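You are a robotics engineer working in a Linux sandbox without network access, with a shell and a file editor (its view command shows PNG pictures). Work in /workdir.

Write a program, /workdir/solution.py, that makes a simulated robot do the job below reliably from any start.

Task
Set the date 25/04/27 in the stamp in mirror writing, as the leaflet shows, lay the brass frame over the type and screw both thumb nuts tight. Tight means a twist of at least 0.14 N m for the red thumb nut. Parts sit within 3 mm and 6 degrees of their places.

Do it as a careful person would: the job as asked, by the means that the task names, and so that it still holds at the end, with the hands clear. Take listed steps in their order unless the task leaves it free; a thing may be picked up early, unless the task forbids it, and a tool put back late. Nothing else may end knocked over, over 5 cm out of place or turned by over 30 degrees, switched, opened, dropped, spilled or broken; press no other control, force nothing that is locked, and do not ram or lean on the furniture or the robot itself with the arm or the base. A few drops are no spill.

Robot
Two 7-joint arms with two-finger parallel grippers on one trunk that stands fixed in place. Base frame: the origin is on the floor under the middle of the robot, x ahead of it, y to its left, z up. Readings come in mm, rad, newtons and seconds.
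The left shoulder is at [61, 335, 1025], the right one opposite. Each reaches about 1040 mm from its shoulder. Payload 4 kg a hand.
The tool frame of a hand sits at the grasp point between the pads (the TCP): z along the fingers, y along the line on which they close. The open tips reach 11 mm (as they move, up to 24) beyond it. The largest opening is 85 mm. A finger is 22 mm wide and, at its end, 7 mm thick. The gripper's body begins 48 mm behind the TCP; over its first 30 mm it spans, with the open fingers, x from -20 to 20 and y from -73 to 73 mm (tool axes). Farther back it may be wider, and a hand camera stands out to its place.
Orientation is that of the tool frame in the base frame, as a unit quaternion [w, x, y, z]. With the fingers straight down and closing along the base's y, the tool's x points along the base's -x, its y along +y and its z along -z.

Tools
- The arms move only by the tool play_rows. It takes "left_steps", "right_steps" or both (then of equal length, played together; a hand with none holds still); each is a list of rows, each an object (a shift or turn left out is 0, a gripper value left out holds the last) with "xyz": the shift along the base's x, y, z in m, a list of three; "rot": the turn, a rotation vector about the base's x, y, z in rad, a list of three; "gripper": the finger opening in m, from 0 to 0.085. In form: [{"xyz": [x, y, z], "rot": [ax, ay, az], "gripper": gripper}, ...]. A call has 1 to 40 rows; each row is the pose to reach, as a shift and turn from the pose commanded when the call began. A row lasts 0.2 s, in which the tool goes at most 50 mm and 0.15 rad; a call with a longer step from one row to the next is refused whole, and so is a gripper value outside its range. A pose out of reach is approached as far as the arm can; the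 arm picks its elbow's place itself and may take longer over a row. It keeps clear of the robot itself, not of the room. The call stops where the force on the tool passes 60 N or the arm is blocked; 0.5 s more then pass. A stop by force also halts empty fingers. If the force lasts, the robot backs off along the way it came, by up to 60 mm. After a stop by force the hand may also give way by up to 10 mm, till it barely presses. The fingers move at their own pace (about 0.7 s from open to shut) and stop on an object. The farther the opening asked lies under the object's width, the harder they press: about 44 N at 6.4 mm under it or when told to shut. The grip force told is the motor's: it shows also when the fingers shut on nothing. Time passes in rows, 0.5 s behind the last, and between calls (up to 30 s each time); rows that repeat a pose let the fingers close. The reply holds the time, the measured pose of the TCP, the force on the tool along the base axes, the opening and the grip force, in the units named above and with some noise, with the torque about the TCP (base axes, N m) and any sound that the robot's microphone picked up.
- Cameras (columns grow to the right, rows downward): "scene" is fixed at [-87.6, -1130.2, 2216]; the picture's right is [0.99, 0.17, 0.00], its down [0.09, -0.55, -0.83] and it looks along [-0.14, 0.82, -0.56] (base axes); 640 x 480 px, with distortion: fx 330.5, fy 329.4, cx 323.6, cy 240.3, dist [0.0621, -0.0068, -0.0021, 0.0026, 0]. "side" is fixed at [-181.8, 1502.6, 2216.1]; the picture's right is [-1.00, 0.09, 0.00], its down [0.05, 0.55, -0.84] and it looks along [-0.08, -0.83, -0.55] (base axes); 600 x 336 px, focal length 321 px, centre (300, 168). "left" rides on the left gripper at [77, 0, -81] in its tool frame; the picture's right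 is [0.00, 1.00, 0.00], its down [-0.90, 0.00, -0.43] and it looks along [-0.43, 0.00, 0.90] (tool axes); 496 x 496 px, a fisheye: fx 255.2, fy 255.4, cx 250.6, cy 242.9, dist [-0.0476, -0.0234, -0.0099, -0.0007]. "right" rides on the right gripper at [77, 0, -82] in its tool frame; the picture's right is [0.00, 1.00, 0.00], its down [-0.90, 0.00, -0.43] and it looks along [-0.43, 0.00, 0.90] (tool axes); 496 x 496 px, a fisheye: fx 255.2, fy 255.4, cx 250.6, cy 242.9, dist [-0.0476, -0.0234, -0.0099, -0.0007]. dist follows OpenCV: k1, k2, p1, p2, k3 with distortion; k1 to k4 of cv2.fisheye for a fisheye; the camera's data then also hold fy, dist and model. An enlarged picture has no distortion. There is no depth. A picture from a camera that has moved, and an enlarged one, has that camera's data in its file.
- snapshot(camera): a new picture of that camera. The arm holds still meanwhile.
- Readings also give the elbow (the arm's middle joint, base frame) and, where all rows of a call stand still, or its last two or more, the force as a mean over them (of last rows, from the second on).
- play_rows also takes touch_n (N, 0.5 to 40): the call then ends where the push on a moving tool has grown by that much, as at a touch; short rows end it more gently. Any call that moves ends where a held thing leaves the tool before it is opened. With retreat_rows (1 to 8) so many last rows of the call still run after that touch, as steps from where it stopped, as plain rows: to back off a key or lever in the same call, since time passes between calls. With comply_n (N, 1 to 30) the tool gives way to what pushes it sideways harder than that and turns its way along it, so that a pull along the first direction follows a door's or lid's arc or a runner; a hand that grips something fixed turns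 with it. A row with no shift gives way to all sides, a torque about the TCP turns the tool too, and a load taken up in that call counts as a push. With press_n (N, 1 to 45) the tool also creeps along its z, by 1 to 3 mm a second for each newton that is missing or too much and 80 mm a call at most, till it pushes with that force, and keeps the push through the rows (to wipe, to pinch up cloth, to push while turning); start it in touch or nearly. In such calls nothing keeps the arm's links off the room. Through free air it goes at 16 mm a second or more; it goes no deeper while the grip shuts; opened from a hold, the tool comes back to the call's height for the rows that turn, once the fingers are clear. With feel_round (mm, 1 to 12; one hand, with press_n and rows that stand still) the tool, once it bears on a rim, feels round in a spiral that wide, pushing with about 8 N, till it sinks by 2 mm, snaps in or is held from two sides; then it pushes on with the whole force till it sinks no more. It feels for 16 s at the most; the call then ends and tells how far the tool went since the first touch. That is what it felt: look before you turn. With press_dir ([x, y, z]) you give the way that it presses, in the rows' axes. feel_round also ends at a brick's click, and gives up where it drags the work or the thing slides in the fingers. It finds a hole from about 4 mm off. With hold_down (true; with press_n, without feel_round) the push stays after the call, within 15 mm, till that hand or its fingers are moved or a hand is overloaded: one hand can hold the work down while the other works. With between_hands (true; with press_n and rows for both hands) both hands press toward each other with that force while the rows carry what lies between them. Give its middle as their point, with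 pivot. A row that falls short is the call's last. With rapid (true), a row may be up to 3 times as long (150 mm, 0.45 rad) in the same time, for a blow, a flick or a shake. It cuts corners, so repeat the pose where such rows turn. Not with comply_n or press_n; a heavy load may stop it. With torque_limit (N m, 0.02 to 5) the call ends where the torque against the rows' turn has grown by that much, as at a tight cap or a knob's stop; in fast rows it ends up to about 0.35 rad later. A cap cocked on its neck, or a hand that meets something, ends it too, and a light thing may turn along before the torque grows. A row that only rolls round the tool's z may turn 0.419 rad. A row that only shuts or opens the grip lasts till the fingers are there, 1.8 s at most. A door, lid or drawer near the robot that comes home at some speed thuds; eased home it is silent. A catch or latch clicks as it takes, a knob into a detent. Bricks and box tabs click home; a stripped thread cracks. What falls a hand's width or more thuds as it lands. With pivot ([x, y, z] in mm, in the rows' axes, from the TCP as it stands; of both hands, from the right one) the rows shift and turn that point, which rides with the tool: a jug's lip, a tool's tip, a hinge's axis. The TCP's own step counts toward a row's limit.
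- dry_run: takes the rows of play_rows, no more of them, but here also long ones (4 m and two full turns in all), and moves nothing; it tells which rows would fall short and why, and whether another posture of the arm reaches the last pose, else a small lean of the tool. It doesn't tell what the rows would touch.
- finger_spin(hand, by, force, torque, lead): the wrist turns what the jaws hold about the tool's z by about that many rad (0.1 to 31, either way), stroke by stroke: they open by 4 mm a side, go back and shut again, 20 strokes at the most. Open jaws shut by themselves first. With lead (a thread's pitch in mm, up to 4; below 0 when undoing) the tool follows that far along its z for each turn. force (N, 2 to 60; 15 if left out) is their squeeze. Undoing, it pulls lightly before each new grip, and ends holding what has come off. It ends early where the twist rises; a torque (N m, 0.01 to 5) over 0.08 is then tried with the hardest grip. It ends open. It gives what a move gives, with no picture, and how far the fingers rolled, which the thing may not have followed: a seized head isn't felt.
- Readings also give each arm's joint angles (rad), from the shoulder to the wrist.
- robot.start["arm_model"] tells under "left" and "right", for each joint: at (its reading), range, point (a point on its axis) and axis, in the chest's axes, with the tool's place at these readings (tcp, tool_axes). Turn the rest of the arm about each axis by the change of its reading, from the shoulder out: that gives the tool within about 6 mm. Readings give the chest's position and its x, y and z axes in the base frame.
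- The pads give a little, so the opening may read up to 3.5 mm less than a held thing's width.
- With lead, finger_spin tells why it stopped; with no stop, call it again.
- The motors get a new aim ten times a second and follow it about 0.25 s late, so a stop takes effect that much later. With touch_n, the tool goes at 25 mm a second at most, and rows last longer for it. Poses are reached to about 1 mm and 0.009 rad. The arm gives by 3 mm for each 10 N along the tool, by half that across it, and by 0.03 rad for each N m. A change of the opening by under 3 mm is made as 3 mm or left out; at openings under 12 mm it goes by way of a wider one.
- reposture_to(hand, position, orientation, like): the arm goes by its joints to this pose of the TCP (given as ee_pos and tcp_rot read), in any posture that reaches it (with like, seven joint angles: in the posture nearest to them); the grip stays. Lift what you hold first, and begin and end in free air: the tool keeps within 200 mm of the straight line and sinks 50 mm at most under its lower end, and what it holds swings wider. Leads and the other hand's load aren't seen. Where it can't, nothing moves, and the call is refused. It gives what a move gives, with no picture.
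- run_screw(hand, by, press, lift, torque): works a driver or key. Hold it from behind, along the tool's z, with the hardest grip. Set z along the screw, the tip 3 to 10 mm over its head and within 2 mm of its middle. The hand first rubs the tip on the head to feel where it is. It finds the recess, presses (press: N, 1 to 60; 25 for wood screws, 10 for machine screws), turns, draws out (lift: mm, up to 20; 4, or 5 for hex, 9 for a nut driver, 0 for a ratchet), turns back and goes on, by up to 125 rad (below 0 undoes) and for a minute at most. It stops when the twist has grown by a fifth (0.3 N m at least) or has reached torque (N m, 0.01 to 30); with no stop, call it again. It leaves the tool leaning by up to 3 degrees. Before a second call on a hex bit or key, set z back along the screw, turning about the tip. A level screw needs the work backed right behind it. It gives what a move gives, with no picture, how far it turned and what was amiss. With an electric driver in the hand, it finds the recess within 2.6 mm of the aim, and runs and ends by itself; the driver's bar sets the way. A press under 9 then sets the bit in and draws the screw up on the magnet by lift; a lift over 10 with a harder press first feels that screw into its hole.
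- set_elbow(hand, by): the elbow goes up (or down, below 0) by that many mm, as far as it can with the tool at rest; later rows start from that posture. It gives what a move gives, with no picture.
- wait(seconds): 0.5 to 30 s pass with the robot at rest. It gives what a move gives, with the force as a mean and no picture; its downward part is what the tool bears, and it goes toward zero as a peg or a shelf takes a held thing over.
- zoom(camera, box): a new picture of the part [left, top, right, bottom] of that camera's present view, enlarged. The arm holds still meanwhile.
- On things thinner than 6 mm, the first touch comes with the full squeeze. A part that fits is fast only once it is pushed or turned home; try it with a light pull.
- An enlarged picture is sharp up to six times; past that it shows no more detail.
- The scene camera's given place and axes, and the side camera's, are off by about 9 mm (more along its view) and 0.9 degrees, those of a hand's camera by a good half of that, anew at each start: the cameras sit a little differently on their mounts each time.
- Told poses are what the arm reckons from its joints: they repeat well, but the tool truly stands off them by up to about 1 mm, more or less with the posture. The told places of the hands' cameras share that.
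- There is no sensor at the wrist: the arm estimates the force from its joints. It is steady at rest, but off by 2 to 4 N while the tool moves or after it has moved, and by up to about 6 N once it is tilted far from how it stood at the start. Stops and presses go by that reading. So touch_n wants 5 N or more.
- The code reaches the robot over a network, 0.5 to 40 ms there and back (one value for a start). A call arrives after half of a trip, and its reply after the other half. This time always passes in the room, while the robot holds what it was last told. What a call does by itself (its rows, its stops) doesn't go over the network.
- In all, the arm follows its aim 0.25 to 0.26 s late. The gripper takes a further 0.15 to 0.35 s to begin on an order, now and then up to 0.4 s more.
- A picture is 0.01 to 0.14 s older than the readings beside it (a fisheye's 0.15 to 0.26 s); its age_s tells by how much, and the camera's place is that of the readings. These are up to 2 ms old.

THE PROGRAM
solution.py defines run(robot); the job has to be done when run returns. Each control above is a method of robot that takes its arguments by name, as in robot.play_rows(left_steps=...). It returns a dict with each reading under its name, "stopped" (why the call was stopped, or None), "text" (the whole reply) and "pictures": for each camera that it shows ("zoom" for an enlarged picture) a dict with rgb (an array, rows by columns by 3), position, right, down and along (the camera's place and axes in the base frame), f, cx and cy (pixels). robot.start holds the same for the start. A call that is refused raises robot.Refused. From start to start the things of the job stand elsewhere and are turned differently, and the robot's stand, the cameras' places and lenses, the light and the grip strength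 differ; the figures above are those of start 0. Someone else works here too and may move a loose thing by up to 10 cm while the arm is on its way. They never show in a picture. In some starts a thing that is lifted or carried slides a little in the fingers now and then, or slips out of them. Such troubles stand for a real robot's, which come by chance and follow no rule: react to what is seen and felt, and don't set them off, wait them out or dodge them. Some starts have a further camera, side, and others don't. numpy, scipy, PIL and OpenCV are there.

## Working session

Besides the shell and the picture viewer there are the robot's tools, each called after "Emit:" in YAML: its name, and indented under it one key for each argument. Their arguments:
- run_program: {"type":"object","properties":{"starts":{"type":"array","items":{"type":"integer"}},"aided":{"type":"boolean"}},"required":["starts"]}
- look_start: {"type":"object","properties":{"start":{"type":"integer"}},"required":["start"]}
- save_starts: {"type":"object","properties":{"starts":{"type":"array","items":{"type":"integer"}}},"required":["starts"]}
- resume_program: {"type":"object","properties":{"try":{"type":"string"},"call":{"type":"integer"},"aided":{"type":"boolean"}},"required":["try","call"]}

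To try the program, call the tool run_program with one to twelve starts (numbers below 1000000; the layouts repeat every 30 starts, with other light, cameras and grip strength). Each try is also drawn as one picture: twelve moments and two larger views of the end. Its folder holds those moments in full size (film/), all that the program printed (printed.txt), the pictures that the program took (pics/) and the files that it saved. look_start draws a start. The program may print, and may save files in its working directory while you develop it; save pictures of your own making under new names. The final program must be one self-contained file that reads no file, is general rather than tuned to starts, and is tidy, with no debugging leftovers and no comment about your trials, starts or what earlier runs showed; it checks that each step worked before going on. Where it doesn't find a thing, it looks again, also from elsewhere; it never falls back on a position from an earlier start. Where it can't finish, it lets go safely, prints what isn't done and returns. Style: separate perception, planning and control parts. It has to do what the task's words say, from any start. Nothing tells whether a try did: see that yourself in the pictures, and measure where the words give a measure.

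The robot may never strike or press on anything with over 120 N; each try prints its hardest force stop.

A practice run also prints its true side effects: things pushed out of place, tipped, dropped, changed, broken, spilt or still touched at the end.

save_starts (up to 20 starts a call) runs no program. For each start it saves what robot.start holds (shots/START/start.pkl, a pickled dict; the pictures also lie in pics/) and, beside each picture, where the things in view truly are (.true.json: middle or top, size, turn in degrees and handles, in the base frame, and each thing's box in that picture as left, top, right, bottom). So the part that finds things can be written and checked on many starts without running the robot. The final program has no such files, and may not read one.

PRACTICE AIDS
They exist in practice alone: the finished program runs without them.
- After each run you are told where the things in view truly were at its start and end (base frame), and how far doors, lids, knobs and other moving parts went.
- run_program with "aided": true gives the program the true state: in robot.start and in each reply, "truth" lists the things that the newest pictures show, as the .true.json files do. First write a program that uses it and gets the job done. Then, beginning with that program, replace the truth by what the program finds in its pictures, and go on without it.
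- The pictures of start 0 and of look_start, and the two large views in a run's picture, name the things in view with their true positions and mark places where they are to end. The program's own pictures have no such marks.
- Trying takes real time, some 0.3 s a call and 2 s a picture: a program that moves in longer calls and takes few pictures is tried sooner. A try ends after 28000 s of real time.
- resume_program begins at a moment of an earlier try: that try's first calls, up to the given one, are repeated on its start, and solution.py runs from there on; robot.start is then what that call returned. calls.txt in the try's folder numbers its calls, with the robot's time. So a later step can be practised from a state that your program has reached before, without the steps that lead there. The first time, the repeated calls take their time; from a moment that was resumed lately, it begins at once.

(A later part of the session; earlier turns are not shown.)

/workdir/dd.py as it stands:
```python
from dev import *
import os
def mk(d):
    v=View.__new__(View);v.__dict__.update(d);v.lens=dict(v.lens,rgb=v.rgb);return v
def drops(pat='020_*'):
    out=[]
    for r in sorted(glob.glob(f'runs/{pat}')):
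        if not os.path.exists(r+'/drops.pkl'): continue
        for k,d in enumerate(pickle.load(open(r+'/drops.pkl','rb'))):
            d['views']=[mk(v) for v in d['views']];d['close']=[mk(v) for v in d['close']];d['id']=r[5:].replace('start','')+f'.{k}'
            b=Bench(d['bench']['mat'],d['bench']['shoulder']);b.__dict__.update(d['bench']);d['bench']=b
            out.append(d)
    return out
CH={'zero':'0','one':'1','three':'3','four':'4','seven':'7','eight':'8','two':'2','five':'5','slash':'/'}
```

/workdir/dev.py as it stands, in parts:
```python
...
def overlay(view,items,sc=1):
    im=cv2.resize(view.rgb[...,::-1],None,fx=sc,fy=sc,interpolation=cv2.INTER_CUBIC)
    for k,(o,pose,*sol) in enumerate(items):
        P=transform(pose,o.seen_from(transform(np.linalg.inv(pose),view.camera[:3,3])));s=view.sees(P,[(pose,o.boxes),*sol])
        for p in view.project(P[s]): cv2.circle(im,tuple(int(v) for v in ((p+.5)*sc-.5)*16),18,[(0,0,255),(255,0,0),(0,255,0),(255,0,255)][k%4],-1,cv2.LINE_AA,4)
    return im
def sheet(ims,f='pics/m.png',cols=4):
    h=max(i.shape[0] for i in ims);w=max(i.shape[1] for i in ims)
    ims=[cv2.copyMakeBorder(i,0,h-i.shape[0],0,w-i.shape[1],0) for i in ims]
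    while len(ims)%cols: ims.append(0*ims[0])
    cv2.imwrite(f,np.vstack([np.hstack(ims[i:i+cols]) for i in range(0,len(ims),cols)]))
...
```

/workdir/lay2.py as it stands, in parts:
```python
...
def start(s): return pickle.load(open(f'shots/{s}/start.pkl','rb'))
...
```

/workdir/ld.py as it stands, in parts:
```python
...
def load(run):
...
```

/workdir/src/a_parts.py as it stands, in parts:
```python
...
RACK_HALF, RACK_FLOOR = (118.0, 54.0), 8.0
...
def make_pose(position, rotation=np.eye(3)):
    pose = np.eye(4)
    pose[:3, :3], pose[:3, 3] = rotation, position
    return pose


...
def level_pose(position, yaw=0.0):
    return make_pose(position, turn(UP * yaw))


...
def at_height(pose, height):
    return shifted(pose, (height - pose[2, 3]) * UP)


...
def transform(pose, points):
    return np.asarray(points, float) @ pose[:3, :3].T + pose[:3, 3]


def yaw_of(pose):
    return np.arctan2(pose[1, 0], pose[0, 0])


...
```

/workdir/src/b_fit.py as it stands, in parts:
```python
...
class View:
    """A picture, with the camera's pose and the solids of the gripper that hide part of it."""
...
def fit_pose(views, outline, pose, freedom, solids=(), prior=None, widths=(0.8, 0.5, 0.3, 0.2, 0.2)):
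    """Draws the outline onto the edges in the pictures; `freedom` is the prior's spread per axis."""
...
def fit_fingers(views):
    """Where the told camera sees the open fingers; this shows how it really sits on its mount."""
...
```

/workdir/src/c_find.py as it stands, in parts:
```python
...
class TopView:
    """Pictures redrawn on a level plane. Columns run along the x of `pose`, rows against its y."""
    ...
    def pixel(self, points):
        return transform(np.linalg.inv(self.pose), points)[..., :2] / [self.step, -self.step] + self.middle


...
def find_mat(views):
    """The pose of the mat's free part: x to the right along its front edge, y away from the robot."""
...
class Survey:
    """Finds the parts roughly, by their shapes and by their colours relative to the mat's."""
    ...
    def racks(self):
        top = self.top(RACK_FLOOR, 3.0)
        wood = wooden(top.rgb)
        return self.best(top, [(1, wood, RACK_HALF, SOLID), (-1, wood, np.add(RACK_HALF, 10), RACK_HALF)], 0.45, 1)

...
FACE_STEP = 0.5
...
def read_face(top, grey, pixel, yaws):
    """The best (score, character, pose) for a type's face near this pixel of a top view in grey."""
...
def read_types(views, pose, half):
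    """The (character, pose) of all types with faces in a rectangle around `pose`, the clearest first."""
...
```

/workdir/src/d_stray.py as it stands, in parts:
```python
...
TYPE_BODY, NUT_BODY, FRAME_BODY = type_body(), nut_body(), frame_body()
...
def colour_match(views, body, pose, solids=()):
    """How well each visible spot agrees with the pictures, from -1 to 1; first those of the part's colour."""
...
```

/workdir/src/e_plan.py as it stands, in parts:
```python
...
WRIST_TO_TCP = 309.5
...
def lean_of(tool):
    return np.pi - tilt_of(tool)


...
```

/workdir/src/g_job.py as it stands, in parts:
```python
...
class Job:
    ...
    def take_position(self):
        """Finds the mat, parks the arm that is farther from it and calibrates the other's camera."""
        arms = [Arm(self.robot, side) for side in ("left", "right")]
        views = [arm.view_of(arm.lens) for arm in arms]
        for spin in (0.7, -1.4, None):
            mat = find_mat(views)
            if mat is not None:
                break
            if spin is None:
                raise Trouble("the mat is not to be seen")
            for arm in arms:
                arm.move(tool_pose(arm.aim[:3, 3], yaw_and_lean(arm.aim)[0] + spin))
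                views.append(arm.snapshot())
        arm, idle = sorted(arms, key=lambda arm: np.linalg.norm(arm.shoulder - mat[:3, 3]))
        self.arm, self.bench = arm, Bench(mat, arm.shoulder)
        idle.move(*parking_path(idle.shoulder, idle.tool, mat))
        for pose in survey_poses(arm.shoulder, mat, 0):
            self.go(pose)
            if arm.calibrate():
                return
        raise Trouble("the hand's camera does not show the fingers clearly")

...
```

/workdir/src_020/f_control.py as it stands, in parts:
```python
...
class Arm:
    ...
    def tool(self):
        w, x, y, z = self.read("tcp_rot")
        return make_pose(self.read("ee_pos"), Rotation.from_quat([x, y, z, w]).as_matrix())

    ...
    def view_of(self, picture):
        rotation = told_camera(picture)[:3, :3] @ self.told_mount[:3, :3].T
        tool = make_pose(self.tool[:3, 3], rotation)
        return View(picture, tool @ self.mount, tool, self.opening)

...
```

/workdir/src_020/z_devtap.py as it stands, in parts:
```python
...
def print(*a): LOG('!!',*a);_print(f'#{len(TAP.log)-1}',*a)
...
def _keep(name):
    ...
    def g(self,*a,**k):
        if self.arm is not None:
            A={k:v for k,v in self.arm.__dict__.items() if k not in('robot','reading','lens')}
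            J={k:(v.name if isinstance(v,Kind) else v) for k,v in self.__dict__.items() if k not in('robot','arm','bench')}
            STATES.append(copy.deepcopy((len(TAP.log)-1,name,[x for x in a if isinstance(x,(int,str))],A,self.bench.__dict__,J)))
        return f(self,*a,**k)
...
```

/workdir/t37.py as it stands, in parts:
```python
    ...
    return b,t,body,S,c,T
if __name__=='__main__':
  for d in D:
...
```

Emit:
run_program:
  starts: [1,3,6,9]
  aided: true

```text
start 1: the program crashed; ended at 938 s after 454 calls; force stops 0; side effects: none; picture: runs/021_start1/film.png
truly, at the start (base frame, mm): date stamp holder middle [790.0, 337.0, 745.0], turned -110.0 degrees; zero type middle [668.0, 449.0, 744.0], turned -89.0 degrees; two type middle [669.0, 373.0, 744.0], turned -89.0 degrees; two type middle [670.0, 335.0, 744.0], turned -89.0 degrees; four type middle [671.0, 259.0, 744.0], turned -89.0 degrees; five type middle [612.0, 448.0, 744.0], turned -89.0 degrees; seven type middle [612.0, 410.0, 744.0], turned -89.0 degrees; slash type middle [614.0, 334.0, 744.0], turned -89.0 degrees; slash type middle [614.0, 296.0, 744.0], turned -89.0 degrees; brass clamp frame middle [643.0, 62.0, 732.0], turned -103.0 degrees; red thumb nut middle [797.0, 83.0, 726.0], turned 154.0 degrees; red thumb nut middle [574.0, 60.0, 726.0], turned -157.0 degrees; drinking water tap middle [270.0, 515.0, 807.0], turned to 0.0 degrees (shut 0.0, open 25.0); eight type middle [613.0, 372.0, 744.0], turned -89.0 degrees; one type middle [668.0, 411.0, 744.0], turned -89.0 degrees; type rack middle [641.0, 353.0, 726.0], turned -89.0 degrees
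truly, at the end (base frame, mm): date stamp holder middle [752.0, 325.0, 745.0], turned -99.0 degrees; zero type middle [668.0, 449.0, 744.0], turned -89.0 degrees; two type middle [743.0, 263.0, 760.0], turned -99.0 degrees; two type middle [670.0, 335.0, 744.0], turned -89.0 degrees; four type middle [671.0, 259.0, 744.0], turned -89.0 degrees; five type middle [746.0, 281.0, 760.0], turned -98.0 degrees; seven type middle [611.0, 409.0, 744.0], turned -88.0 degrees; slash type middle [748.0, 298.0, 760.0], turned -99.0 degrees; slash type middle [642.0, 259.0, 735.0], turned 146.0 degrees; brass clamp frame middle [643.0, 62.0, 732.0], turned -103.0 degrees; red thumb nut middle [797.0, 83.0, 726.0], turned 154.0 degrees; red thumb nut middle [574.0, 60.0, 726.0], turned -157.0 degrees; one type middle [746.0, 174.0, 736.0], turned -61.0 degrees; three type middle [671.0, 296.0, 746.0], turned -83.0 degrees; frame rest middle [643.0, 62.0, 725.0], turned -103.0 degrees; type rack middle [641.0, 353.0, 726.0], turned -89.0 degrees
truly, parts that move: drinking water tap turns from 0 (shut) to 25 (open) degrees: 0 at the start, 0 to 0 on the way, 0 at the end
#31 DROP type '2' 4/12
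#33 Looking again: the type '2' is no longer in the hand.
#50  found tilt 89 z 8 true two type 90 e=1.2
#50 Putting the type '2' right.
#62  found tilt 91 z 7 true two type 90 e=0.3
#62 Putting the type '2' right.
#76  found tilt 1 z 15 true two type 0 e=1.6
#99 DROP type '5' 3/14
#101 Looking again: the type '5' is no longer in the hand.
#118  found tilt 123 z 16 true one type 124 e=1.1
#118 Putting the type '5' right.
#130  found tilt 98 z 10 true one type 99 e=1.5
#130 Putting the type '5' right.
#132 Looking again: the arm was stopped: stopped in row 6 (left hand): the arm was blocked (upper arm on something outside); the commanded pose is now the measured one.
#150  found tilt 99 z 9 true one type 99 e=2.2
#150 Putting the type '5' right.
#162  found tilt 1 z 15 true one type 0 e=1.4
#162 Putting the type '5' right.
#174  found tilt 1 z 16 true one type 0 e=0.7
#278  found tilt 157 z 9 true two type 0 e=37.0
#302  found tilt 71 z 23 true five type 70 e=1.0
#302 Putting the type '5' right.
#314  found tilt 1 z 14 true five type 0 e=2.4
#337 DROP type '/' 3/12
#339 Looking again: the type '/' is no longer in the hand.
#356  found tilt 0 z 15 true one type 0 e=1.4
#424  found tilt 22 z 33 true four type 0 e=12.1
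#424 Putting the type '/' right.
#428 Looking again: the fingers shut to 0.0 mm instead of on the type '/'.
#453 REACHED
Traceback (most recent call last):
  File "solution.py", line 2165, in run
    pickle.dump(TAP.log,open('log.pkl','wb'));pickle.dump(STATES,open('states.pkl','wb'));pickle.dump(FITS,open('fits.pkl','wb'));open('log.txt','w').write('\n'.join(LINES))
                                              ~~~~~~~~~~~^^^^^^^^^^^^^^^^^^^^^^^^^^^^^^^^
_pickle.PicklingError: Can't pickle <class '<run_path>.Survey'>: import of module '<run_path>' failed

start 3: the program crashed; ended at 285 s after 158 calls; force stops 0; side effects: none; picture: runs/021_start3/film.png
truly, at the start (base frame, mm): date stamp holder middle [506.0, 515.0, 745.0], turned 132.0 degrees; zero type middle [229.0, 637.0, 744.0], turned -35.0 degrees; two type middle [291.0, 594.0, 744.0], turned -35.0 degrees; two type middle [322.0, 572.0, 744.0], turned -35.0 degrees; four type middle [385.0, 528.0, 744.0], turned -35.0 degrees; five type middle [197.0, 592.0, 744.0], turned -35.0 degrees; seven type middle [228.0, 570.0, 744.0], turned -35.0 degrees; slash type middle [290.0, 526.0, 744.0], turned -35.0 degrees; slash type middle [321.0, 504.0, 744.0], turned -35.0 degrees; brass clamp frame middle [528.0, 381.0, 732.0], turned -52.0 degrees; red thumb nut middle [596.0, 403.0, 726.0], turned 86.0 degrees; red thumb nut middle [420.0, 625.0, 726.0], turned -178.0 degrees; three type middle [353.0, 550.0, 744.0], turned -35.0 degrees; eight type middle [259.0, 548.0, 744.0], turned -35.0 degrees; one type middle [260.0, 616.0, 744.0], turned -35.0 degrees; type rack middle [291.0, 560.0, 726.0], turned -35.0 degrees
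truly, at the end (base frame, mm): date stamp holder middle [506.0, 515.0, 745.0], turned 132.0 degrees; zero type middle [229.0, 637.0, 744.0], turned -35.0 degrees; two type middle [291.0, 594.0, 744.0], turned -35.0 degrees; two type middle [548.0, 469.0, 760.0], turned -48.0 degrees; four type middle [384.0, 528.0, 744.0], turned -35.0 degrees; five type middle [535.0, 482.0, 760.0], turned -48.0 degrees; seven type middle [228.0, 570.0, 744.0], turned -35.0 degrees; slash type middle [236.0, 493.0, 727.0], turned 114.0 degrees; slash type middle [524.0, 495.0, 760.0], turned -48.0 degrees; brass clamp frame middle [528.0, 381.0, 732.0], turned -52.0 degrees; red thumb nut middle [596.0, 403.0, 726.0], turned 86.0 degrees; red thumb nut middle [452.0, 682.0, 726.0], turned -180.0 degrees; three type middle [353.0, 550.0, 744.0], turned -35.0 degrees; frame rest middle [528.0, 381.0, 725.0], turned -52.0 degrees; eight type middle [258.0, 549.0, 744.0], turned -38.0 degrees; type rack middle [291.0, 560.0, 726.0], turned -35.0 degrees
#22 DROP type '2' 5/15
#24 Looking again: the type '2' is no longer in the hand.
#41  found tilt 1 z 15 true two type 0 e=1.2
#41 Putting the type '2' right.
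#53  found tilt 1 z 15 true two type 0 e=1.2
#74 DROP type '5' 7/17
#76 Looking again: the type '5' is no longer in the hand.
#93  found tilt 89 z 7 true five type 90 e=0.4
#93 Putting the type '5' right.
#107  found tilt 1 z 15 true five type 0 e=1.4
#130 DROP type '/' 1/14
#132 Looking again: the type '/' is no longer in the hand.
#157 REACHED
Traceback (most recent call last):
  File "solution.py", line 2165, in run
    pickle.dump(TAP.log,open('log.pkl','wb'));pickle.dump(STATES,open('states.pkl','wb'));pickle.dump(FITS,open('fits.pkl','wb'));open('log.txt','w').write('\n'.join(LINES))
                                              ~~~~~~~~~~~^^^^^^^^^^^^^^^^^^^^^^^^^^^^^^^^
_pickle.PicklingError: Can't pickle <class '<run_path>.Survey'>: import of module '<run_path>' failed

start 6: the program crashed; ended at 382 s after 189 calls; force stops 0; side effects: none; picture: runs/021_start6/film.png
truly, at the start (base frame, mm): date stamp holder middle [739.0, -390.0, 745.0], turned 41.0 degrees; zero type middle [714.0, -243.0, 744.0], turned -135.0 degrees; two type middle [660.0, -297.0, 744.0], turned -135.0 degrees; two type middle [634.0, -324.0, 744.0], turned -135.0 degrees; four type middle [580.0, -378.0, 744.0], turned -135.0 degrees; five type middle [674.0, -203.0, 744.0], turned -135.0 degrees; seven type middle [648.0, -230.0, 744.0], turned -135.0 degrees; slash type middle [594.0, -284.0, 744.0], turned -135.0 degrees; slash type middle [567.0, -311.0, 744.0], turned -135.0 degrees; brass clamp frame middle [510.0, -516.0, 732.0], turned -167.0 degrees; red thumb nut middle [392.0, -424.0, 726.0], turned 113.0 degrees; red thumb nut middle [467.0, -393.0, 726.0], turned 87.0 degrees; drinking water tap middle [484.0, 103.0, 807.0], turned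 to 0.0 degrees (shut 0.0, open 25.0); frame rest middle [510.0, -516.0, 725.0], turned -167.0 degrees; mailer leaflet middle [510.0, -857.0, 853.0], turned 45.0 degrees; date stamp leaflet middle [819.0, -565.0, 853.0], turned -135.0 degrees
truly, at the end (base frame, mm): date stamp holder middle [699.0, -389.0, 745.0], turned 41.0 degrees; zero type middle [714.0, -243.0, 744.0], turned -135.0 degrees; two type middle [652.0, -431.0, 760.0], turned -139.0 degrees; two type middle [634.0, -324.0, 744.0], turned -135.0 degrees; four type middle [580.0, -378.0, 744.0], turned -135.0 degrees; five type middle [666.0, -419.0, 760.0], turned -138.0 degrees; seven type middle [648.0, -230.0, 744.0], turned -135.0 degrees; slash type middle [679.0, -407.0, 760.0], turned -139.0 degrees; slash type middle [657.0, -364.0, 727.0], turned -163.0 degrees; brass clamp frame middle [510.0, -516.0, 732.0], turned -167.0 degrees; red thumb nut middle [392.0, -424.0, 726.0], turned 113.0 degrees; red thumb nut middle [467.0, -393.0, 726.0], turned 87.0 degrees; frame rest middle [510.0, -516.0, 725.0], turned -167.0 degrees; three type middle [607.0, -351.0, 744.0], turned -135.0 degrees; type rack middle [627.0, -290.0, 726.0], turned -135.0 degrees; eight type middle [621.0, -257.0, 744.0], turned -135.0 degrees
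truly, parts that move: drinking water tap turns from 0 (shut) to 25 (open) degrees: 0 at the start, 0 to 0 on the way, 0 at the end; red mailer tuck flap turns from 90 (shut) to 0 (open) degrees: -0 at the start, -0 to -0 on the way, -0 at the end
#32 DROP type '2' 5/12
#34 Looking again: the type '2' is no longer in the hand.
#75  found tilt 88 z 41 true two type 86 e=1.2
#75 Putting the type '2' right.
#87  found tilt 1 z 16 true two type 0 e=1.1
#108 DROP type '5' 6/14
#110 Looking again: the type '5' is no longer in the hand.
#127  found tilt 71 z 15 true five type 71 e=1.6
#127 Putting the type '5' right.
#139  found tilt 1 z 15 true five type 0 e=1.3
#161 DROP type '/' 6/12
#163 Looking again: the type '/' is no longer in the hand.
#188 REACHED
Traceback (most recent call last):
  File "solution.py", line 2165, in run
    pickle.dump(TAP.log,open('log.pkl','wb'));pickle.dump(STATES,open('states.pkl','wb'));pickle.dump(FITS,open('fits.pkl','wb'));open('log.txt','w').write('\n'.join(LINES))
                                              ~~~~~~~~~~~^^^^^^^^^^^^^^^^^^^^^^^^^^^^^^^^
_pickle.PicklingError: Can't pickle <class '<run_path>.Survey'>: import of module '<run_path>' failed

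start 9: the program crashed; ended at 809 s after 380 calls; force stops 0; side effects: none; picture: runs/021_start9/film.png
truly, at the start (base frame, mm): date stamp holder middle [643.0, -431.0, 745.0], turned 26.0 degrees; zero type middle [685.0, -249.0, 744.0], turned -138.0 degrees; two type middle [629.0, -300.0, 744.0], turned -138.0 degrees; two type middle [601.0, -326.0, 744.0], turned -138.0 degrees; four type middle [545.0, -377.0, 744.0], turned -138.0 degrees; five type middle [647.0, -208.0, 744.0], turned -138.0 degrees; seven type middle [619.0, -233.0, 744.0], turned -138.0 degrees; slash type middle [563.0, -285.0, 744.0], turned -138.0 degrees; slash type middle [535.0, -310.0, 744.0], turned -138.0 degrees; brass clamp frame middle [398.0, -438.0, 732.0], turned -120.0 degrees; red thumb nut middle [517.0, -520.0, 726.0], turned -84.0 degrees; red thumb nut middle [495.0, -478.0, 726.0], turned -34.0 degrees; drinking water tap middle [449.0, 138.0, 807.0], turned to 0.0 degrees (shut 0.0, open 25.0); frame rest middle [398.0, -438.0, 725.0], turned -120.0 degrees; mailer leaflet middle [475.0, -821.0, 853.0], turned 45.0 degrees; eight type middle [591.0, -259.0, 744.0], turned -138.0 degrees
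truly, at the end (base frame, mm): date stamp holder middle [643.0, -431.0, 745.0], turned 26.0 degrees; zero type middle [687.0, -249.0, 744.0], turned -138.0 degrees; two type middle [630.0, -301.0, 744.0], turned -138.0 degrees; two type middle [587.0, -459.0, 760.0], turned -154.0 degrees; four type middle [545.0, -377.0, 744.0], turned -138.0 degrees; five type middle [603.0, -451.0, 760.0], turned -154.0 degrees; seven type middle [619.0, -234.0, 744.0], turned -139.0 degrees; slash type middle [608.0, -281.0, 744.0], turned -17.0 degrees; slash type middle [619.0, -443.0, 760.0], turned -154.0 degrees; brass clamp frame middle [398.0, -438.0, 732.0], turned -120.0 degrees; red thumb nut middle [517.0, -520.0, 726.0], turned -84.0 degrees; red thumb nut middle [495.0, -478.0, 726.0], turned -34.0 degrees; three type middle [573.0, -352.0, 744.0], turned -138.0 degrees; frame rest middle [398.0, -438.0, 725.0], turned -120.0 degrees; eight type middle [591.0, -259.0, 744.0], turned -138.0 degrees; type rack middle [596.0, -293.0, 726.0], turned -138.0 degrees
truly, parts that move: drinking water tap turns from 0 (shut) to 25 (open) degrees: 0 at the start, 0 to 0 on the way, 0 at the end
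#23 DROP type '2' 3/12
#25 Looking again: the type '2' is no longer in the hand.
#114  found tilt 90 z 17 true two type 92 e=0.4
#120  found tilt 93 z 18 true two type 92 e=0.7
#120 Putting the type '2' right.
#132  found tilt 90 z 7 true two type 90 e=0.8
#132 Putting the type '2' right.
#144  found tilt 1 z 15 true two type 0 e=1.6
#167 DROP type '5' 3/15
#169 Looking again: the type '5' is no longer in the hand.
#318  found tilt 62 z 21 true five type 63 e=1.0
#318 Putting the type '5' right.
#330  found tilt 1 z 15 true five type 0 e=0.8
#352 DROP type '/' 1/13
#354 Looking again: the type '/' is no longer in the hand.
#379 REACHED
Traceback (most recent call last):
  File "solution.py", line 2165, in run
    pickle.dump(TAP.log,open('log.pkl','wb'));pickle.dump(STATES,open('states.pkl','wb'));pickle.dump(FITS,open('fits.pkl','wb'));open('log.txt','w').write('\n'.join(LINES))
                                              ~~~~~~~~~~~^^^^^^^^^^^^^^^^^^^^^^^^^^^^^^^^
_pickle.PicklingError: Can't pickle <class '<run_path>.Survey'>: import of module '<run_path>' failed
```

```bash
cd /workdir && sed -i "s/if k not in('robot','arm','bench')}/if k not in('robot','arm','bench','survey')}/" src/z_devtap.py && ls runs/021_start1 && cat > t38.py <<'EOF'
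from dev import *
L=pickle.load(open('runs/021_start1/log.pkl','rb'))
for i in range(117,135):
    n,k,o=L[i]
    if n=='play_rows':
        print(i,len(k['left_steps']),o['left_ee_pos'],np.round(o['left_joint angles'],2),o['left_elbow'],o['left_wrist_force'],o['stopped'])
print(L[132][2]['text'])
print(L[132][1])
EOF
python3 t38.py
```

```text
calls.txt
film
film.png
found.pkl
log.pkl
pics
printed.txt
solution.py
states.pkl
117 5 [705.2, 301.1, 836.3] [ 0.16  1.    0.31  0.95 -0.28  1.23 -1.46] [410.0, 277.9, 1252.1] [0.4, 1.0, -0.3] None
119 17 [712.9, 401.2, 779.9] [-0.12  1.12 -0.02  0.83  0.01  1.23  0.13] [435.9, 381.1, 1207.1] [-1.1, 1.0, 0.1] None
120 7 [712.0, 401.5, 750.6] [-0.12  1.16 -0.02  0.85  0.01  1.18  0.13] [442.1, 381.1, 1193.9] [-1.9, 1.8, -2.5] None
121 1 [712.0, 401.5, 750.7] [-0.12  1.16 -0.02  0.85  0.01  1.18  0.13] [442.1, 381.1, 1193.9] [-2.0, 1.8, -2.2] None
122 25 [586.9, 113.2, 781.4] [ 0.84  1.14  0.56  1.04 -0.05  1.3  -2.05] [320.9, 48.0, 1196.0] [-3.0, 1.3, -1.6] None
123 18 [586.6, 112.5, 753.8] [ 0.84  1.18  0.55  1.04 -0.06  1.26 -2.07] [326.0, 43.0, 1179.9] [-2.9, 1.1, 0.8] stopped in row 18 (left hand): the force on the tool changed by as much as was asked; the commanded pose now lies on the row's line, as far along as the tool got
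124 1 [586.6, 112.5, 753.8] [ 0.84  1.18  0.55  1.04 -0.06  1.26 -2.07] [326.0, 43.0, 1179.9] [-2.8, 1.3, 0.5] None
125 9 [651.6, 89.6, 835.9] [ 0.53  0.98  0.35  0.99 -0.31  1.22 -1.77] [365.9, 158.0, 1257.2] [-1.0, 1.3, 0.3] None
127 6 [520.9, 91.4, 835.9] [ 0.69  0.73  0.36  1.55 -0.3   0.92 -1.79] [281.1, 155.0, 1337.1] [-0.7, 0.0, -0.6] None
129 5 [585.1, 9.9, 835.9] [ 0.71  0.92  0.36  1.12 -0.31  1.15 -1.91] [320.1, 114.9, 1276.1] [-1.7, 2.8, 0.2] None
131 29 [586.6, 142.2, 872.4] [-0.6   1.11 -0.94  1.54 -0.15  0.78  1.42] [364.0, 549.2, 1216.9] [1.0, -0.5, -0.2] None
132 9 [589.4, 155.7, 860.8] [-0.67  1.22 -1.    1.51 -0.1   0.8   1.8 ] [363.0, 580.1, 1175.1] [0.8, -1.2, 0.8] stopped in row 6 (left hand): the arm was blocked (upper arm on something outside); the commanded pose is now the measured one
133 29 [651.2, 334.6, 925.8] [ 0.02  0.77  0.17  1.12 -0.22  1.28 -1.08] [351.9, 329.9, 1327.2] [-2.2, 0.6, 0.6] None
134 5 [657.7, 354.7, 931.0] [ 0.09  0.78  0.29  1.07 -0.21  1.31 -1.39] [357.1, 309.0, 1322.0] [-1.7, 0.3, 0.2] None
time_s: 288.0
left_ee_pos: [589.4, 155.7, 860.8]
left_tcp_rot: [-0.326, -0.606, 0.637, -0.347]
left_wrist_force: [0.8, -1.2, 0.8]
left_ft_torque: [0.6, -0.07, -0.06]
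left_gripper_width: 24.6
left_gripper_force: 0.1
left_joint angles: [-0.668, 1.218, -1.005, 1.51, -0.099, 0.803, 1.796]
left_elbow: [363.0, 580.1, 1175.1]
right_ee_pos: [334.0, -451.5, 1075.3]
right_tcp_rot: [0.0, 0.563, 0.827, 0.001]
right_wrist_force: [-0.8, 0.4, -0.3]
right_ft_torque: [-0.35, 0.04, -0.02]
right_gripper_width: 85.0
right_gripper_force: 0.1
right_joint angles: [0.147, -0.042, 0.55, 1.801, 0.021, 1.375, 2.344]
right_elbow: [47.1, -338.1, 1445.0]
left joints allow a turn about the tool's z of: [2.094, -5.585]
the left upper arm leant on something, up to 57 N
chest position: [-0.0, 0.1, 1025.0]
chest axes: [[1.0, 0.0, 0.0], [0.0, 1.0, 0.0], [0.0, 0.0, 1.0]]
hardest press of base, trunk or arm so far: 54 N
stops so far: 1
stopped in row 6 (left hand): the arm was blocked (upper arm on something outside); the commanded pose is now the measured one
{'left_steps': [{'xyz': [4.031268066023585e-05, 0.004875193159499957, 0.0], 'rot': [-0.033361076203204, -0.084527497443464, -0.06279820743161546]}, {'xyz': [8.06253613205854e-05, 0.009750386318999944, 0.0], 'rot': [-0.0665221166782721, -0.17117948740224168, -0.12274199294329965]}, {'xyz': [0.00012093804198093494, 0.01462557947849993, 0.0], 'rot': [-0.099295279701845, -0.25990675946973524, -0.1797943035547085]}, {'xyz': [0.00012093804198093494, 0.01462557947849993, 0.0], 'rot': [-0.09929527970184493, -0.25990675946973557, -0.17979430355470877]}, {'xyz': [0.00012093804198093494, 0.01462557947849993, -0.0365680439168292], 'rot': [-0.099295279701845, -0.2599067594697357, -0.17979430355470882]}, {'xyz': [0.00012093804198093494, 0.01462557947849993, -0.07313608783365828], 'rot': [-0.099295279701845, -0.2599067594697357, -0.17979430355470882]}, {'xyz': [0.00012093804198093494, 0.01462557947849993, -0.10970413175048747], 'rot':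 [-0.099295279701845, -0.2599067594697357, -0.17979430355470882]}, {'xyz': [0.00012093804198093494, 0.01462557947849993, -0.10970413175048747], 'rot': [-0.09929527970184493, -0.25990675946973557, -0.17979430355470877]}, {'xyz': [0.00012093804198093494, 0.01462557947849993, -0.10970413175048747], 'rot': [-0.09929527970184493, -0.25990675946973557, -0.17979430355470877]}]}
```

View /workdir/runs/021_start1/film.png

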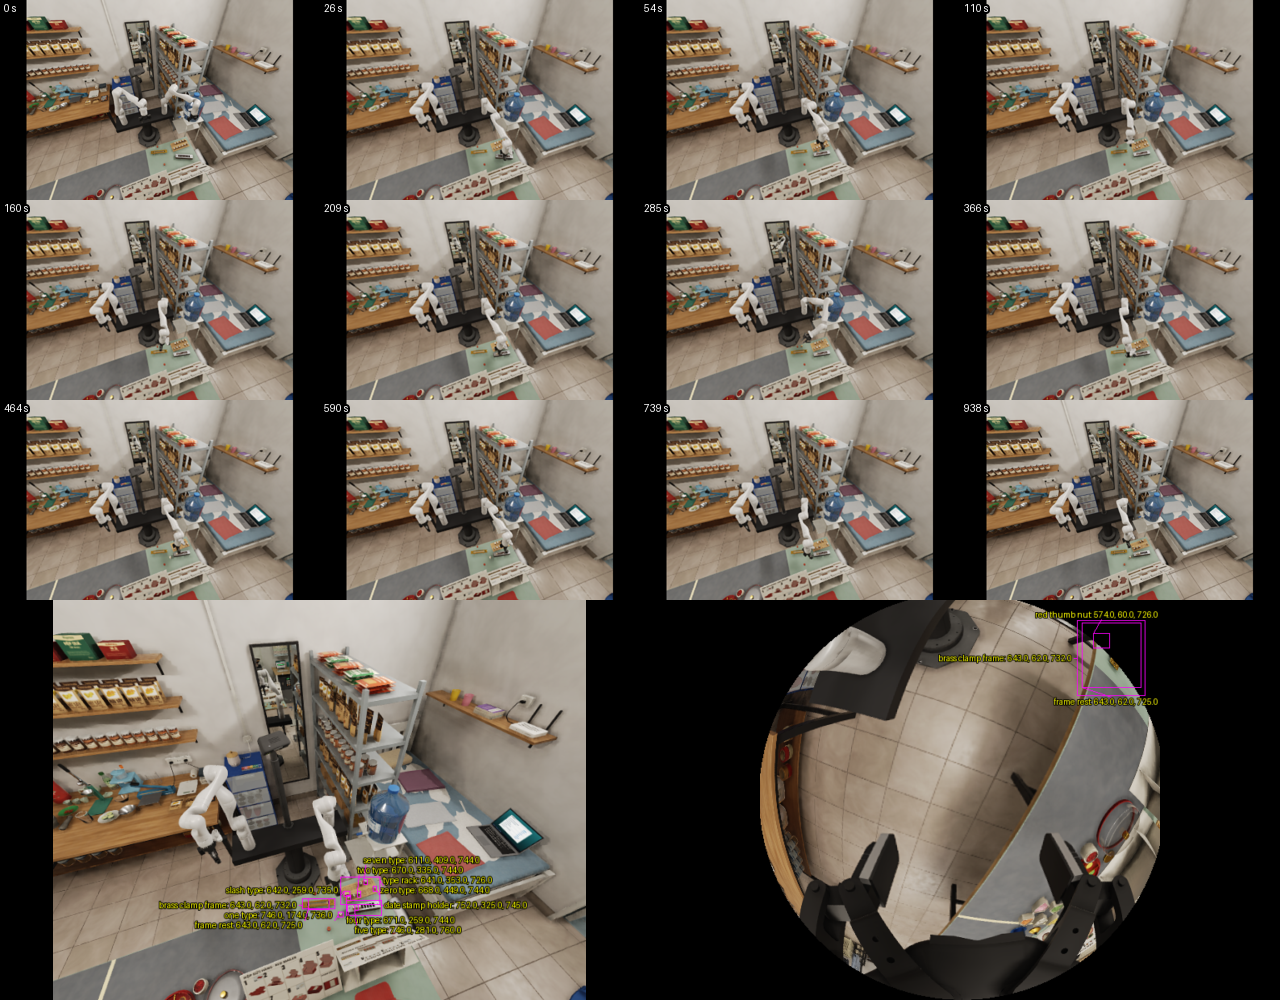

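```bash
cd /workdir && cat > t39.py <<'EOF'
from dev import *
def toolof(o,s):
    w,x,y,z=o[s+'_tcp_rot'];return make_pose(o[s+'_ee_pos'],Rotation.from_quat([x,y,z,w]).as_matrix())
def elbow_for(sh,tool,U=421.,F=314.):
    w=tool[:3,3]-WRIST_TO_TCP*tool[:3,2]-sh;d=np.linalg.norm(w);a=w/d
    n=-tool[:3,2]+a*(a@tool[:3,2]);n/=np.linalg.norm(n)
    x=(U*U-F*F+d*d)/(2*d);return sh+a*x+n*np.sqrt(max(0,U*U-x*x))
for r in sorted(glob.glob('runs/021_*'))+sorted(glob.glob('runs/019_*')):
    L=pickle.load(open(r+'/log.pkl','rb'))
    class R: start=L[0][2]
    s=[k['camera'] for n,k,o in L if n=='zoom'][0];arm=Arm(R,s)
    mat=find_mat([Arm(R,q).view_of(R.start['pictures'][q]) for q in('left','right')]);I=np.linalg.inv(mat)
    E=[];print(r,s,'shoulder in mat',transform(I,arm.shoulder).round())
    for i,(n,k,o) in enumerate(L):
        if n=='play_rows' and s+'_steps' in k:
            t=toolof(o,s);e=np.array(o[s+'_elbow']);p=elbow_for(arm.shoulder,t)
            if lean_of(t)>0.7:
                if L[i+1][0]=='play_rows' and len(k[s+'_steps'])==1 or o['stopped'] and 'blocked' in o['stopped']: print('   ',i,f'lean {np.degrees(lean_of(t)):.0f} elbow',transform(I,e).round(),'pred',transform(I,p).round(),'wrist',transform(I,t[:3,3]-WRIST_TO_TCP*t[:3,2]).round(),np.round(o[s+'_joint angles'],2),round(np.linalg.norm(e-arm.shoulder)),round(np.linalg.norm(e-t[:3,3]+WRIST_TO_TCP*t[:3,2])))
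            else: E.append([*transform(I,e),np.linalg.norm(e-p)])
    E=np.array(E);print('  normal',E.min(0).round(),E.max(0).round())
EOF
python3 t39.py
```

```text
runs/021_start1 left shoulder in mat [-119. -657.  305.]
    69 lean 60 elbow [-350. -307.  344.] pred [-346. -306.  348.] wrist [-188.  -87.  188.] [-0.55  1.49 -0.97  1.29  0.01  0.93  1.89] 421 314
    132 lean 57 elbow [-372. -357.  455.] pred [-380. -358.  444.] wrist [-209. -130.  310.] [-0.67  1.22 -1.    1.51 -0.1   0.8   1.8 ] 421 314
    156 lean 64 elbow [ 174. -355.  291.] pred [ 189. -374.  261.] wrist [289. -94. 159.] [ 0.8   1.59  0.73  0.55  0.38  1.28 -1.9 ] 421 314
  normal [-194. -434.  407.    1.] [ 167. -249.  645.  163.]
runs/021_start3 left shoulder in mat [-139. -394.  305.]
    100 lean 69 elbow [-459. -129.  239.] pred [-440. -100.  296.] wrist [-167.  -56.  147.] [-1.63  1.74 -1.09  2.09  0.62  0.36  1.48] 421 314
  normal [-205. -345.  536.    1.] [ 71. -47. 723. 189.]
runs/021_start6 right shoulder in mat [ 288. -445.  305.]
    81 lean 74 elbow [ 592. -160.  250.] pred [ 590. -156.  256.] wrist [408.  60. 120.] [-1.58  1.72 -1.13  1.44  0.02  0.75  1.94] 421 315
    133 lean 60 elbow [ 640. -215.  328.] pred [ 637. -212.  335.] wrist [398. -81. 178.] [-1.76  1.53 -1.02  2.    0.65  0.01  1.13] 421 314
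  normal [  24. -382.  454.   34.] [474. -95. 712. 181.]
runs/021_start9 right shoulder in mat [ 288. -395.  305.]
    135 lean 60 elbow [ 688. -272.  262.] pred [ 686. -259.  280.] wrist [ 404. -166.  178.] [-2.04  1.69 -1.01  2.37 -0.06 -0.51  1.94] 421 315
    324 lean 50 elbow [-111. -406.  440.] pred [-113. -412.  433.] wrist [  10. -205.  231.] [ 0.83  1.23  0.93  2.23 -0.49 -0.01 -1.18] 421 314
  normal [ -45. -345.  478.    1.] [427. -68. 721. 186.]
runs/019_start82 right shoulder in mat [ 284. -492.  305.]
  normal [   0. -304.  416.    1.] [ 355. -132.  675.  109.]
runs/019_start83 right shoulder in mat [ 292. -450.  305.]
  normal [  11. -304.  397.    1.] [ 314. -128.  699.   66.]
runs/019_start84 right shoulder in mat [ 312. -479.  305.]
  normal [  30. -307.  438.    1.] [ 327. -142.  688.  123.]
runs/019_start85 left shoulder in mat [-126. -603.  305.]
  normal [-157. -354.  416.    1.] [  95. -201.  637.   82.]
runs/019_start86 left shoulder in mat [-126. -609.  305.]
  normal [-153. -355.  389.    5.] [  82. -220.  635.   63.]
runs/019_start87 left shoulder in mat [ -78. -609.  305.]
  normal [-109. -398.  419.    2.] [ 200. -241.  669.   72.]
runs/019_start88 right shoulder in mat [ 292. -382.  305.]
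  normal [  -7. -296.  499.    0.] [305. -74. 717.  65.]
runs/019_start89 right shoulder in mat [ 284. -382.  305.]
  normal [  -7. -296.  437.    5.] [291. -85. 717.  76.]
```

```bash
cd /workdir && ls runs/021_start1/film runs/019_start8[2-9]/film | head -20; python3 - <<'EOF'
import cv2,glob
ims=[]
for r in ['021_start1','021_start3','021_start6','019_start85']:
    f=sorted(glob.glob(f'/workdir/runs/{r}/film/*'))
    im=cv2.imread(f[6 if r=='021_start1' else 3]);print(im.shape);ims.append(cv2.resize(im,(640,480)))
import numpy as np
cv2.imwrite('/workdir/pics/m.png',np.vstack([np.hstack(ims[:2]),np.hstack(ims[2:])]))
EOF
```

```text
runs/019_start82/film:
00_0s.png
01_36s.png
02_74s.png
03_108s.png
04_156s.png
05_224s.png
06_283s.png
07_395s.png
08_547s.png
09_677s.png
10_791s.png
11_917s.png

runs/019_start83/film:
00_0s.png
01_37s.png
02_73s.png
03_111s.png
04_161s.png
(400, 640, 3)
(400, 640, 3)
(400, 640, 3)
(400, 640, 3)
```

View /workdir/pics/m.png

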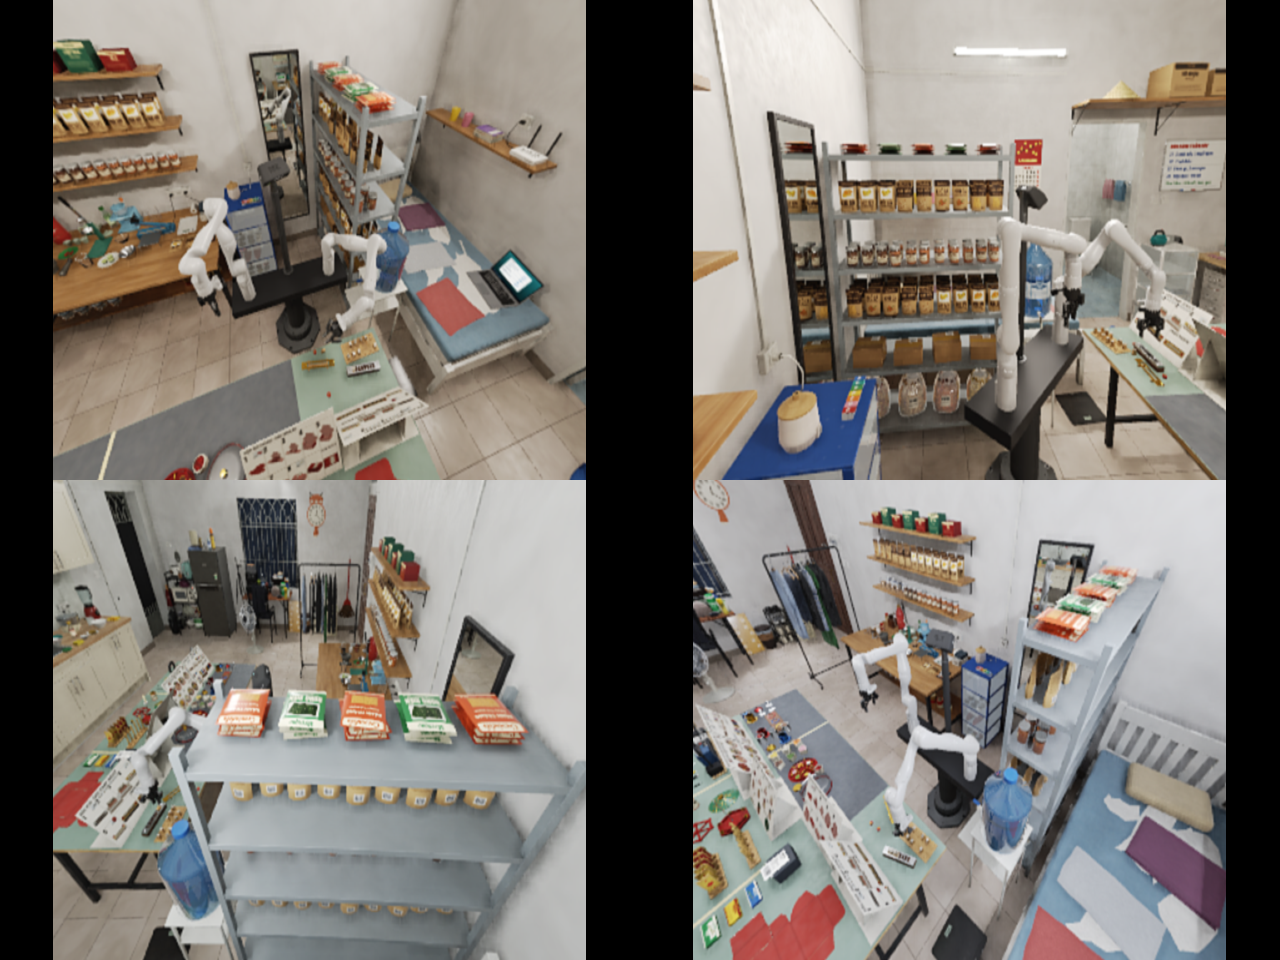

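```bash
cd /workdir && cat > t40.py <<'EOF'
from dev import *
def replay(r):
    L=pickle.load(open(r+'/log.pkl','rb'))
    class R: start=L[0][2]
    s=[k['camera'] for n,k,o in L if n=='zoom'][0];arm=Arm(R,s)
    def view(i):
        arm.reading=[o for n,k,o in L[:i+1] if n=='play_rows' and s+'_steps' in k][-1]
        n,k,o=L[i];return arm.view_of(o['pictures']['zoom' if n=='zoom' else s])
    z=[i for i,(n,k,o) in enumerate(L) if n=='zoom'][:2]
    V=[view(i) for i in z];fit=fit_fingers(V);arm.mount=np.linalg.inv(fit.pose)@V[0].camera
    return L,arm,view
def truth(L,i):
    t=L[i][2]['truth'];return t['things'] if isinstance(t,dict) else t
if __name__=='__main__':
  ims=[]
  for r in sorted(glob.glob('runs/021_*')):
    L,arm,view=replay(r)
    for i in range(8,len(L)-1):
        if L[i][0]=='zoom' and L[i+1][0]=='zoom':
            rk=[x for x in truth(L,i) if x['name']=='type rack'][0]
            faces=level_pose([*rk['centre'][:2],759],np.radians(rk['yaw']))
            V=[view(i),view(i+1)];T=read_types(V,faces,RACK_HALF)
            top=TopView(V,faces,RACK_HALF,FACE_STEP);g=top.rgb.mean(axis=2)
            print(r[5:],i,[(c,round(read_face(top,g,top.pixel(p[:3,3]),[yaw_of(p)-yaw_of(faces)])[0],2)) for c,p in T if c=='/'],''.join(c for c,p in T))
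            if i>len(L)-45:
                im=top.rgb[...,::-1].astype(np.uint8).copy()
                for c,p in T: cv2.putText(im,c,tuple((top.pixel(p[:3,3])+[14,0]).astype(int)),0,.5,(0,0,255),1)
                ims.append(im)
  sheet(ims,cols=2)
EOF
python3 t40.py
```

```text
021_start1 23 [('/', np.float64(1.01)), ('/', np.float64(1.01))] //204873251
021_start1 43 [('/', np.float64(1.02)), ('/', np.float64(1.01))] 8/024/1357
021_start1 111 [('/', np.float64(1.01)), ('/', np.float64(1.0))] 0/82/473
021_start1 143 [('/', np.float64(1.02)), ('/', np.float64(1.02))] //084732
021_start1 349 [('/', np.float64(1.01))] /084237
021_start1 438 [('/', np.float64(1.01))] /820473
021_start3 14 [('/', np.float64(1.02)), ('/', np.float64(1.02))] /0/48752321
021_start3 34 [('/', np.float64(1.02)), ('/', np.float64(1.02)), ('/', np.float64(0.88))] //40853172/
021_start3 86 [('/', np.float64(1.02)), ('/', np.float64(1.01)), ('/', np.float64(0.9))] 0//318472/
021_start3 142 [('/', np.float64(1.02)), ('/', np.float64(0.88)), ('/', np.float64(0.87))] 04/71382//
021_start6 24 [('/', np.float64(1.02)), ('/', np.float64(1.01))] 0/4/8512372
021_start6 44 [('/', np.float64(1.02)), ('/', np.float64(1.02)), ('/', np.float64(0.91))] /4/8021573/
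021_start6 120 [('/', np.float64(1.01)), ('/', np.float64(1.0)), ('/', np.float64(0.91))] /02/74318/
021_start6 173 [('/', np.float64(1.01)), ('/', np.float64(0.93))] 082/4317/
021_start9 15 [('/', np.float64(1.02)), ('/', np.float64(1.02)), ('/', np.float64(0.93))] 04//8232751/
021_start9 35 [('/', np.float64(1.02)), ('/', np.float64(1.02)), ('/', np.float64(0.88))] 4//8017352/
021_start9 179 [('/', np.float64(1.01)), ('/', np.float64(1.01))] 08/4/7321
021_start9 364 [('/', np.float64(1.01)), ('/', np.float64(0.93)), ('/', np.float64(0.9))] 048/1327//
```

View /workdir/pics/m.png

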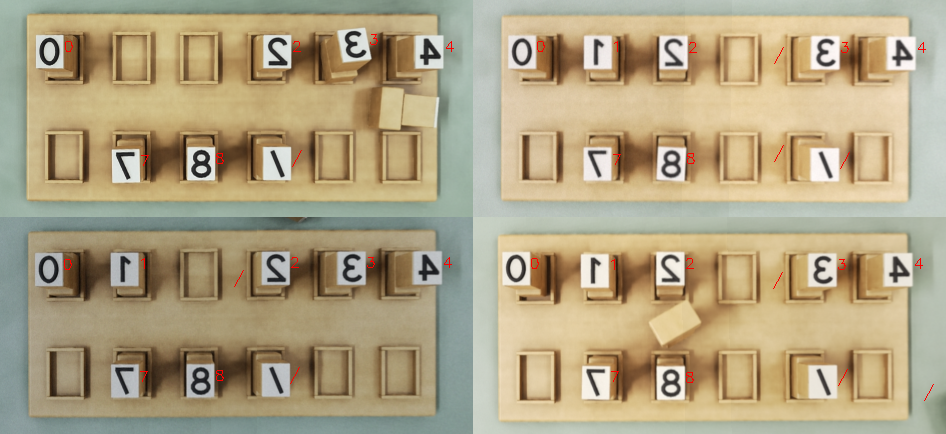

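```bash
cd /workdir && cat > t41.py <<'EOF'
from t40 import *
for r in sorted(glob.glob('runs/021_*'))+sorted(glob.glob('runs/019_*')):
    L,arm,view=replay(r);good=[];bad=[]
    mat=find_mat([Arm(type('R',(),{'start':L[0][2]}),q).view_of(L[0][2]['pictures'][q]) for q in('left','right')])
    for i in range(8,len(L)-1):
        if L[i][0]=='zoom' and L[i+1][0]=='zoom':
            S=Survey([view(j) for j in [j for j in range(i) if L[j][0]=='snapshot'][-3:]],mat)
            faces=at_height(S.racks()[0],759)
            V=[view(i),view(i+1)];T=read_types(V,faces,RACK_HALF)
            top=TopView(V,faces,RACK_HALF,FACE_STEP);g=top.rgb.mean(axis=2)
            for c,p in T:
                sc=read_face(top,g,top.pixel(p[:3,3]),[yaw_of(p)-yaw_of(faces)])[0]
                f=TopView(V,p,(6,7.5),FACE_STEP).rgb.mean(axis=2);lo,hi=np.percentile(f,[4,80])
                (bad if c=='/' and sc<0.96 else good).append((round(lo/hi,2),round(sc,2)))
    print(r[5:],'good',np.min(good,0),np.max(good,0),'bad',[tuple(map(float,b)) for b in bad])
EOF
python3 t41.py; cat > t42.py <<'EOF'
from dd import *
def finds(pat):
    for r in sorted(glob.glob(f'runs/{pat}')):
        for i,name,V,place,solids,taken,p,T in pickle.load(open(r+'/found.pkl','rb')):
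            V=[mk(dict(v,rgb=v['rgb'].astype(np.float32))) for v in V]
            yield r[5:],i,{' type':TYPE_BODY,'nut':NUT_BODY,'clamp':FRAME_BODY}[name],V,place,solids,taken,p,T
if __name__=='__main__':
    ims=[]
    for r,i,body,V,place,solids,taken,p,T in finds(sys.argv[1]):
        if p is None: continue
        f=fit_pose(V,body.outline,p,np.repeat([5,.3],3),solids,widths=[.3]);own,other=colour_match(V,body,f.pose,solids)
        e=np.linalg.norm(transform(p,body.middle)-T[0]['centre'])
        print(r,i,f'e={e:.1f} q={f.quality:.2f} n={f.count} own={own.mean():.2f} other={other.sum():.0f} merit={f.count*(f.quality-.4)+own.sum()+other.sum():.0f}')
        if e>4: ims+=[cv2.resize(overlay(View(dict(v.lens,rgb=v.rgb.clip(0,255).astype(np.uint8)),v.camera,v.tool,v.opening),[(body.outline,p)]),(400,400)) for v in V]
    if ims: sheet(ims,cols=3)
EOF
python3 t42.py '021_*'
```

```text
021_start1 good [0.12 0.97] [0.19 1.02] bad [(0.35, 0.9)]
021_start3 good [0.2  0.98] [0.25 1.02] bad [(0.48, 0.87), (0.48, 0.89), (0.47, 0.86)]
021_start6 good [0.14 0.97] [0.2  1.02] bad [(0.34, 0.91), (0.31, 0.91), (0.35, 0.92)]
021_start9 good [0.19 0.98] [0.26 1.02] bad [(0.58, 0.94), (0.59, 0.94), (0.46, 0.89), (0.61, 0.94), (0.59, 0.94), (0.45, 0.91)]
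019_start82 good [0.13 0.99] [0.2  1.02] bad []
019_start83 good [0.17 0.99] [0.23 1.03] bad []
019_start84 good [0.18 0.97] [0.25 1.02] bad []
019_start85 good [0.17 0.99] [0.22 1.02] bad []
019_start86 good [0.13 0.98] [0.2  1.01] bad []
019_start87 good [0.13 0.98] [0.21 1.02] bad []
019_start88 good [0.16 0.97] [0.23 1.02] bad []
019_start89 good [0.13 0.97] [0.21 1.01] bad []
021_start1 50 e=1.2 q=0.73 n=222 own=0.97 other=11 merit=136
021_start1 62 e=0.3 q=0.85 n=244 own=1.00 other=14 merit=184
021_start1 76 e=1.6 q=0.72 n=249 own=0.61 other=36 merit=147
021_start1 118 e=1.1 q=0.70 n=226 own=1.00 other=1 merit=131
021_start1 130 e=1.5 q=0.73 n=244 own=0.98 other=23 merit=157
021_start1 150 e=2.2 q=0.65 n=244 own=0.99 other=23 merit=140
021_start1 162 e=1.4 q=0.79 n=253 own=0.86 other=36 merit=182
021_start1 174 e=0.7 q=0.79 n=246 own=0.64 other=35 merit=164
021_start1 278 e=37.0 q=0.63 n=153 own=1.00 other=0 merit=79
021_start1 302 e=1.0 q=0.80 n=228 own=1.00 other=22 merit=168
021_start1 314 e=2.4 q=0.79 n=250 own=0.56 other=36 merit=165
021_start1 356 e=1.4 q=0.79 n=249 own=0.67 other=36 merit=168
021_start1 424 e=12.1 q=0.48 n=234 own=0.61 other=20 merit=71
021_start3 41 e=1.2 q=0.67 n=242 own=0.80 other=36 merit=142
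021_start3 53 e=1.2 q=0.78 n=243 own=0.77 other=36 merit=169
021_start3 93 e=0.4 q=0.72 n=243 own=0.60 other=14 merit=128
021_start3 107 e=1.4 q=0.78 n=249 own=0.79 other=36 merit=170
021_start6 75 e=1.2 q=0.76 n=228 own=0.95 other=27 merit=163
021_start6 87 e=1.1 q=0.70 n=246 own=0.86 other=36 merit=151
021_start6 127 e=1.6 q=0.81 n=227 own=0.90 other=23 merit=162
021_start6 139 e=1.3 q=0.83 n=254 own=0.56 other=36 merit=179
021_start9 114 e=0.4 q=0.69 n=190 own=0.91 other=-2 merit=101
021_start9 120 e=0.7 q=0.82 n=192 own=0.96 other=11 merit=141
021_start9 132 e=0.8 q=0.82 n=250 own=0.97 other=20 merit=187
021_start9 144 e=1.6 q=0.71 n=251 own=0.60 other=36 merit=144
021_start9 318 e=1.0 q=0.71 n=228 own=0.81 other=27 merit=139
021_start9 330 e=0.8 q=0.66 n=250 own=0.43 other=36 merit=124
```

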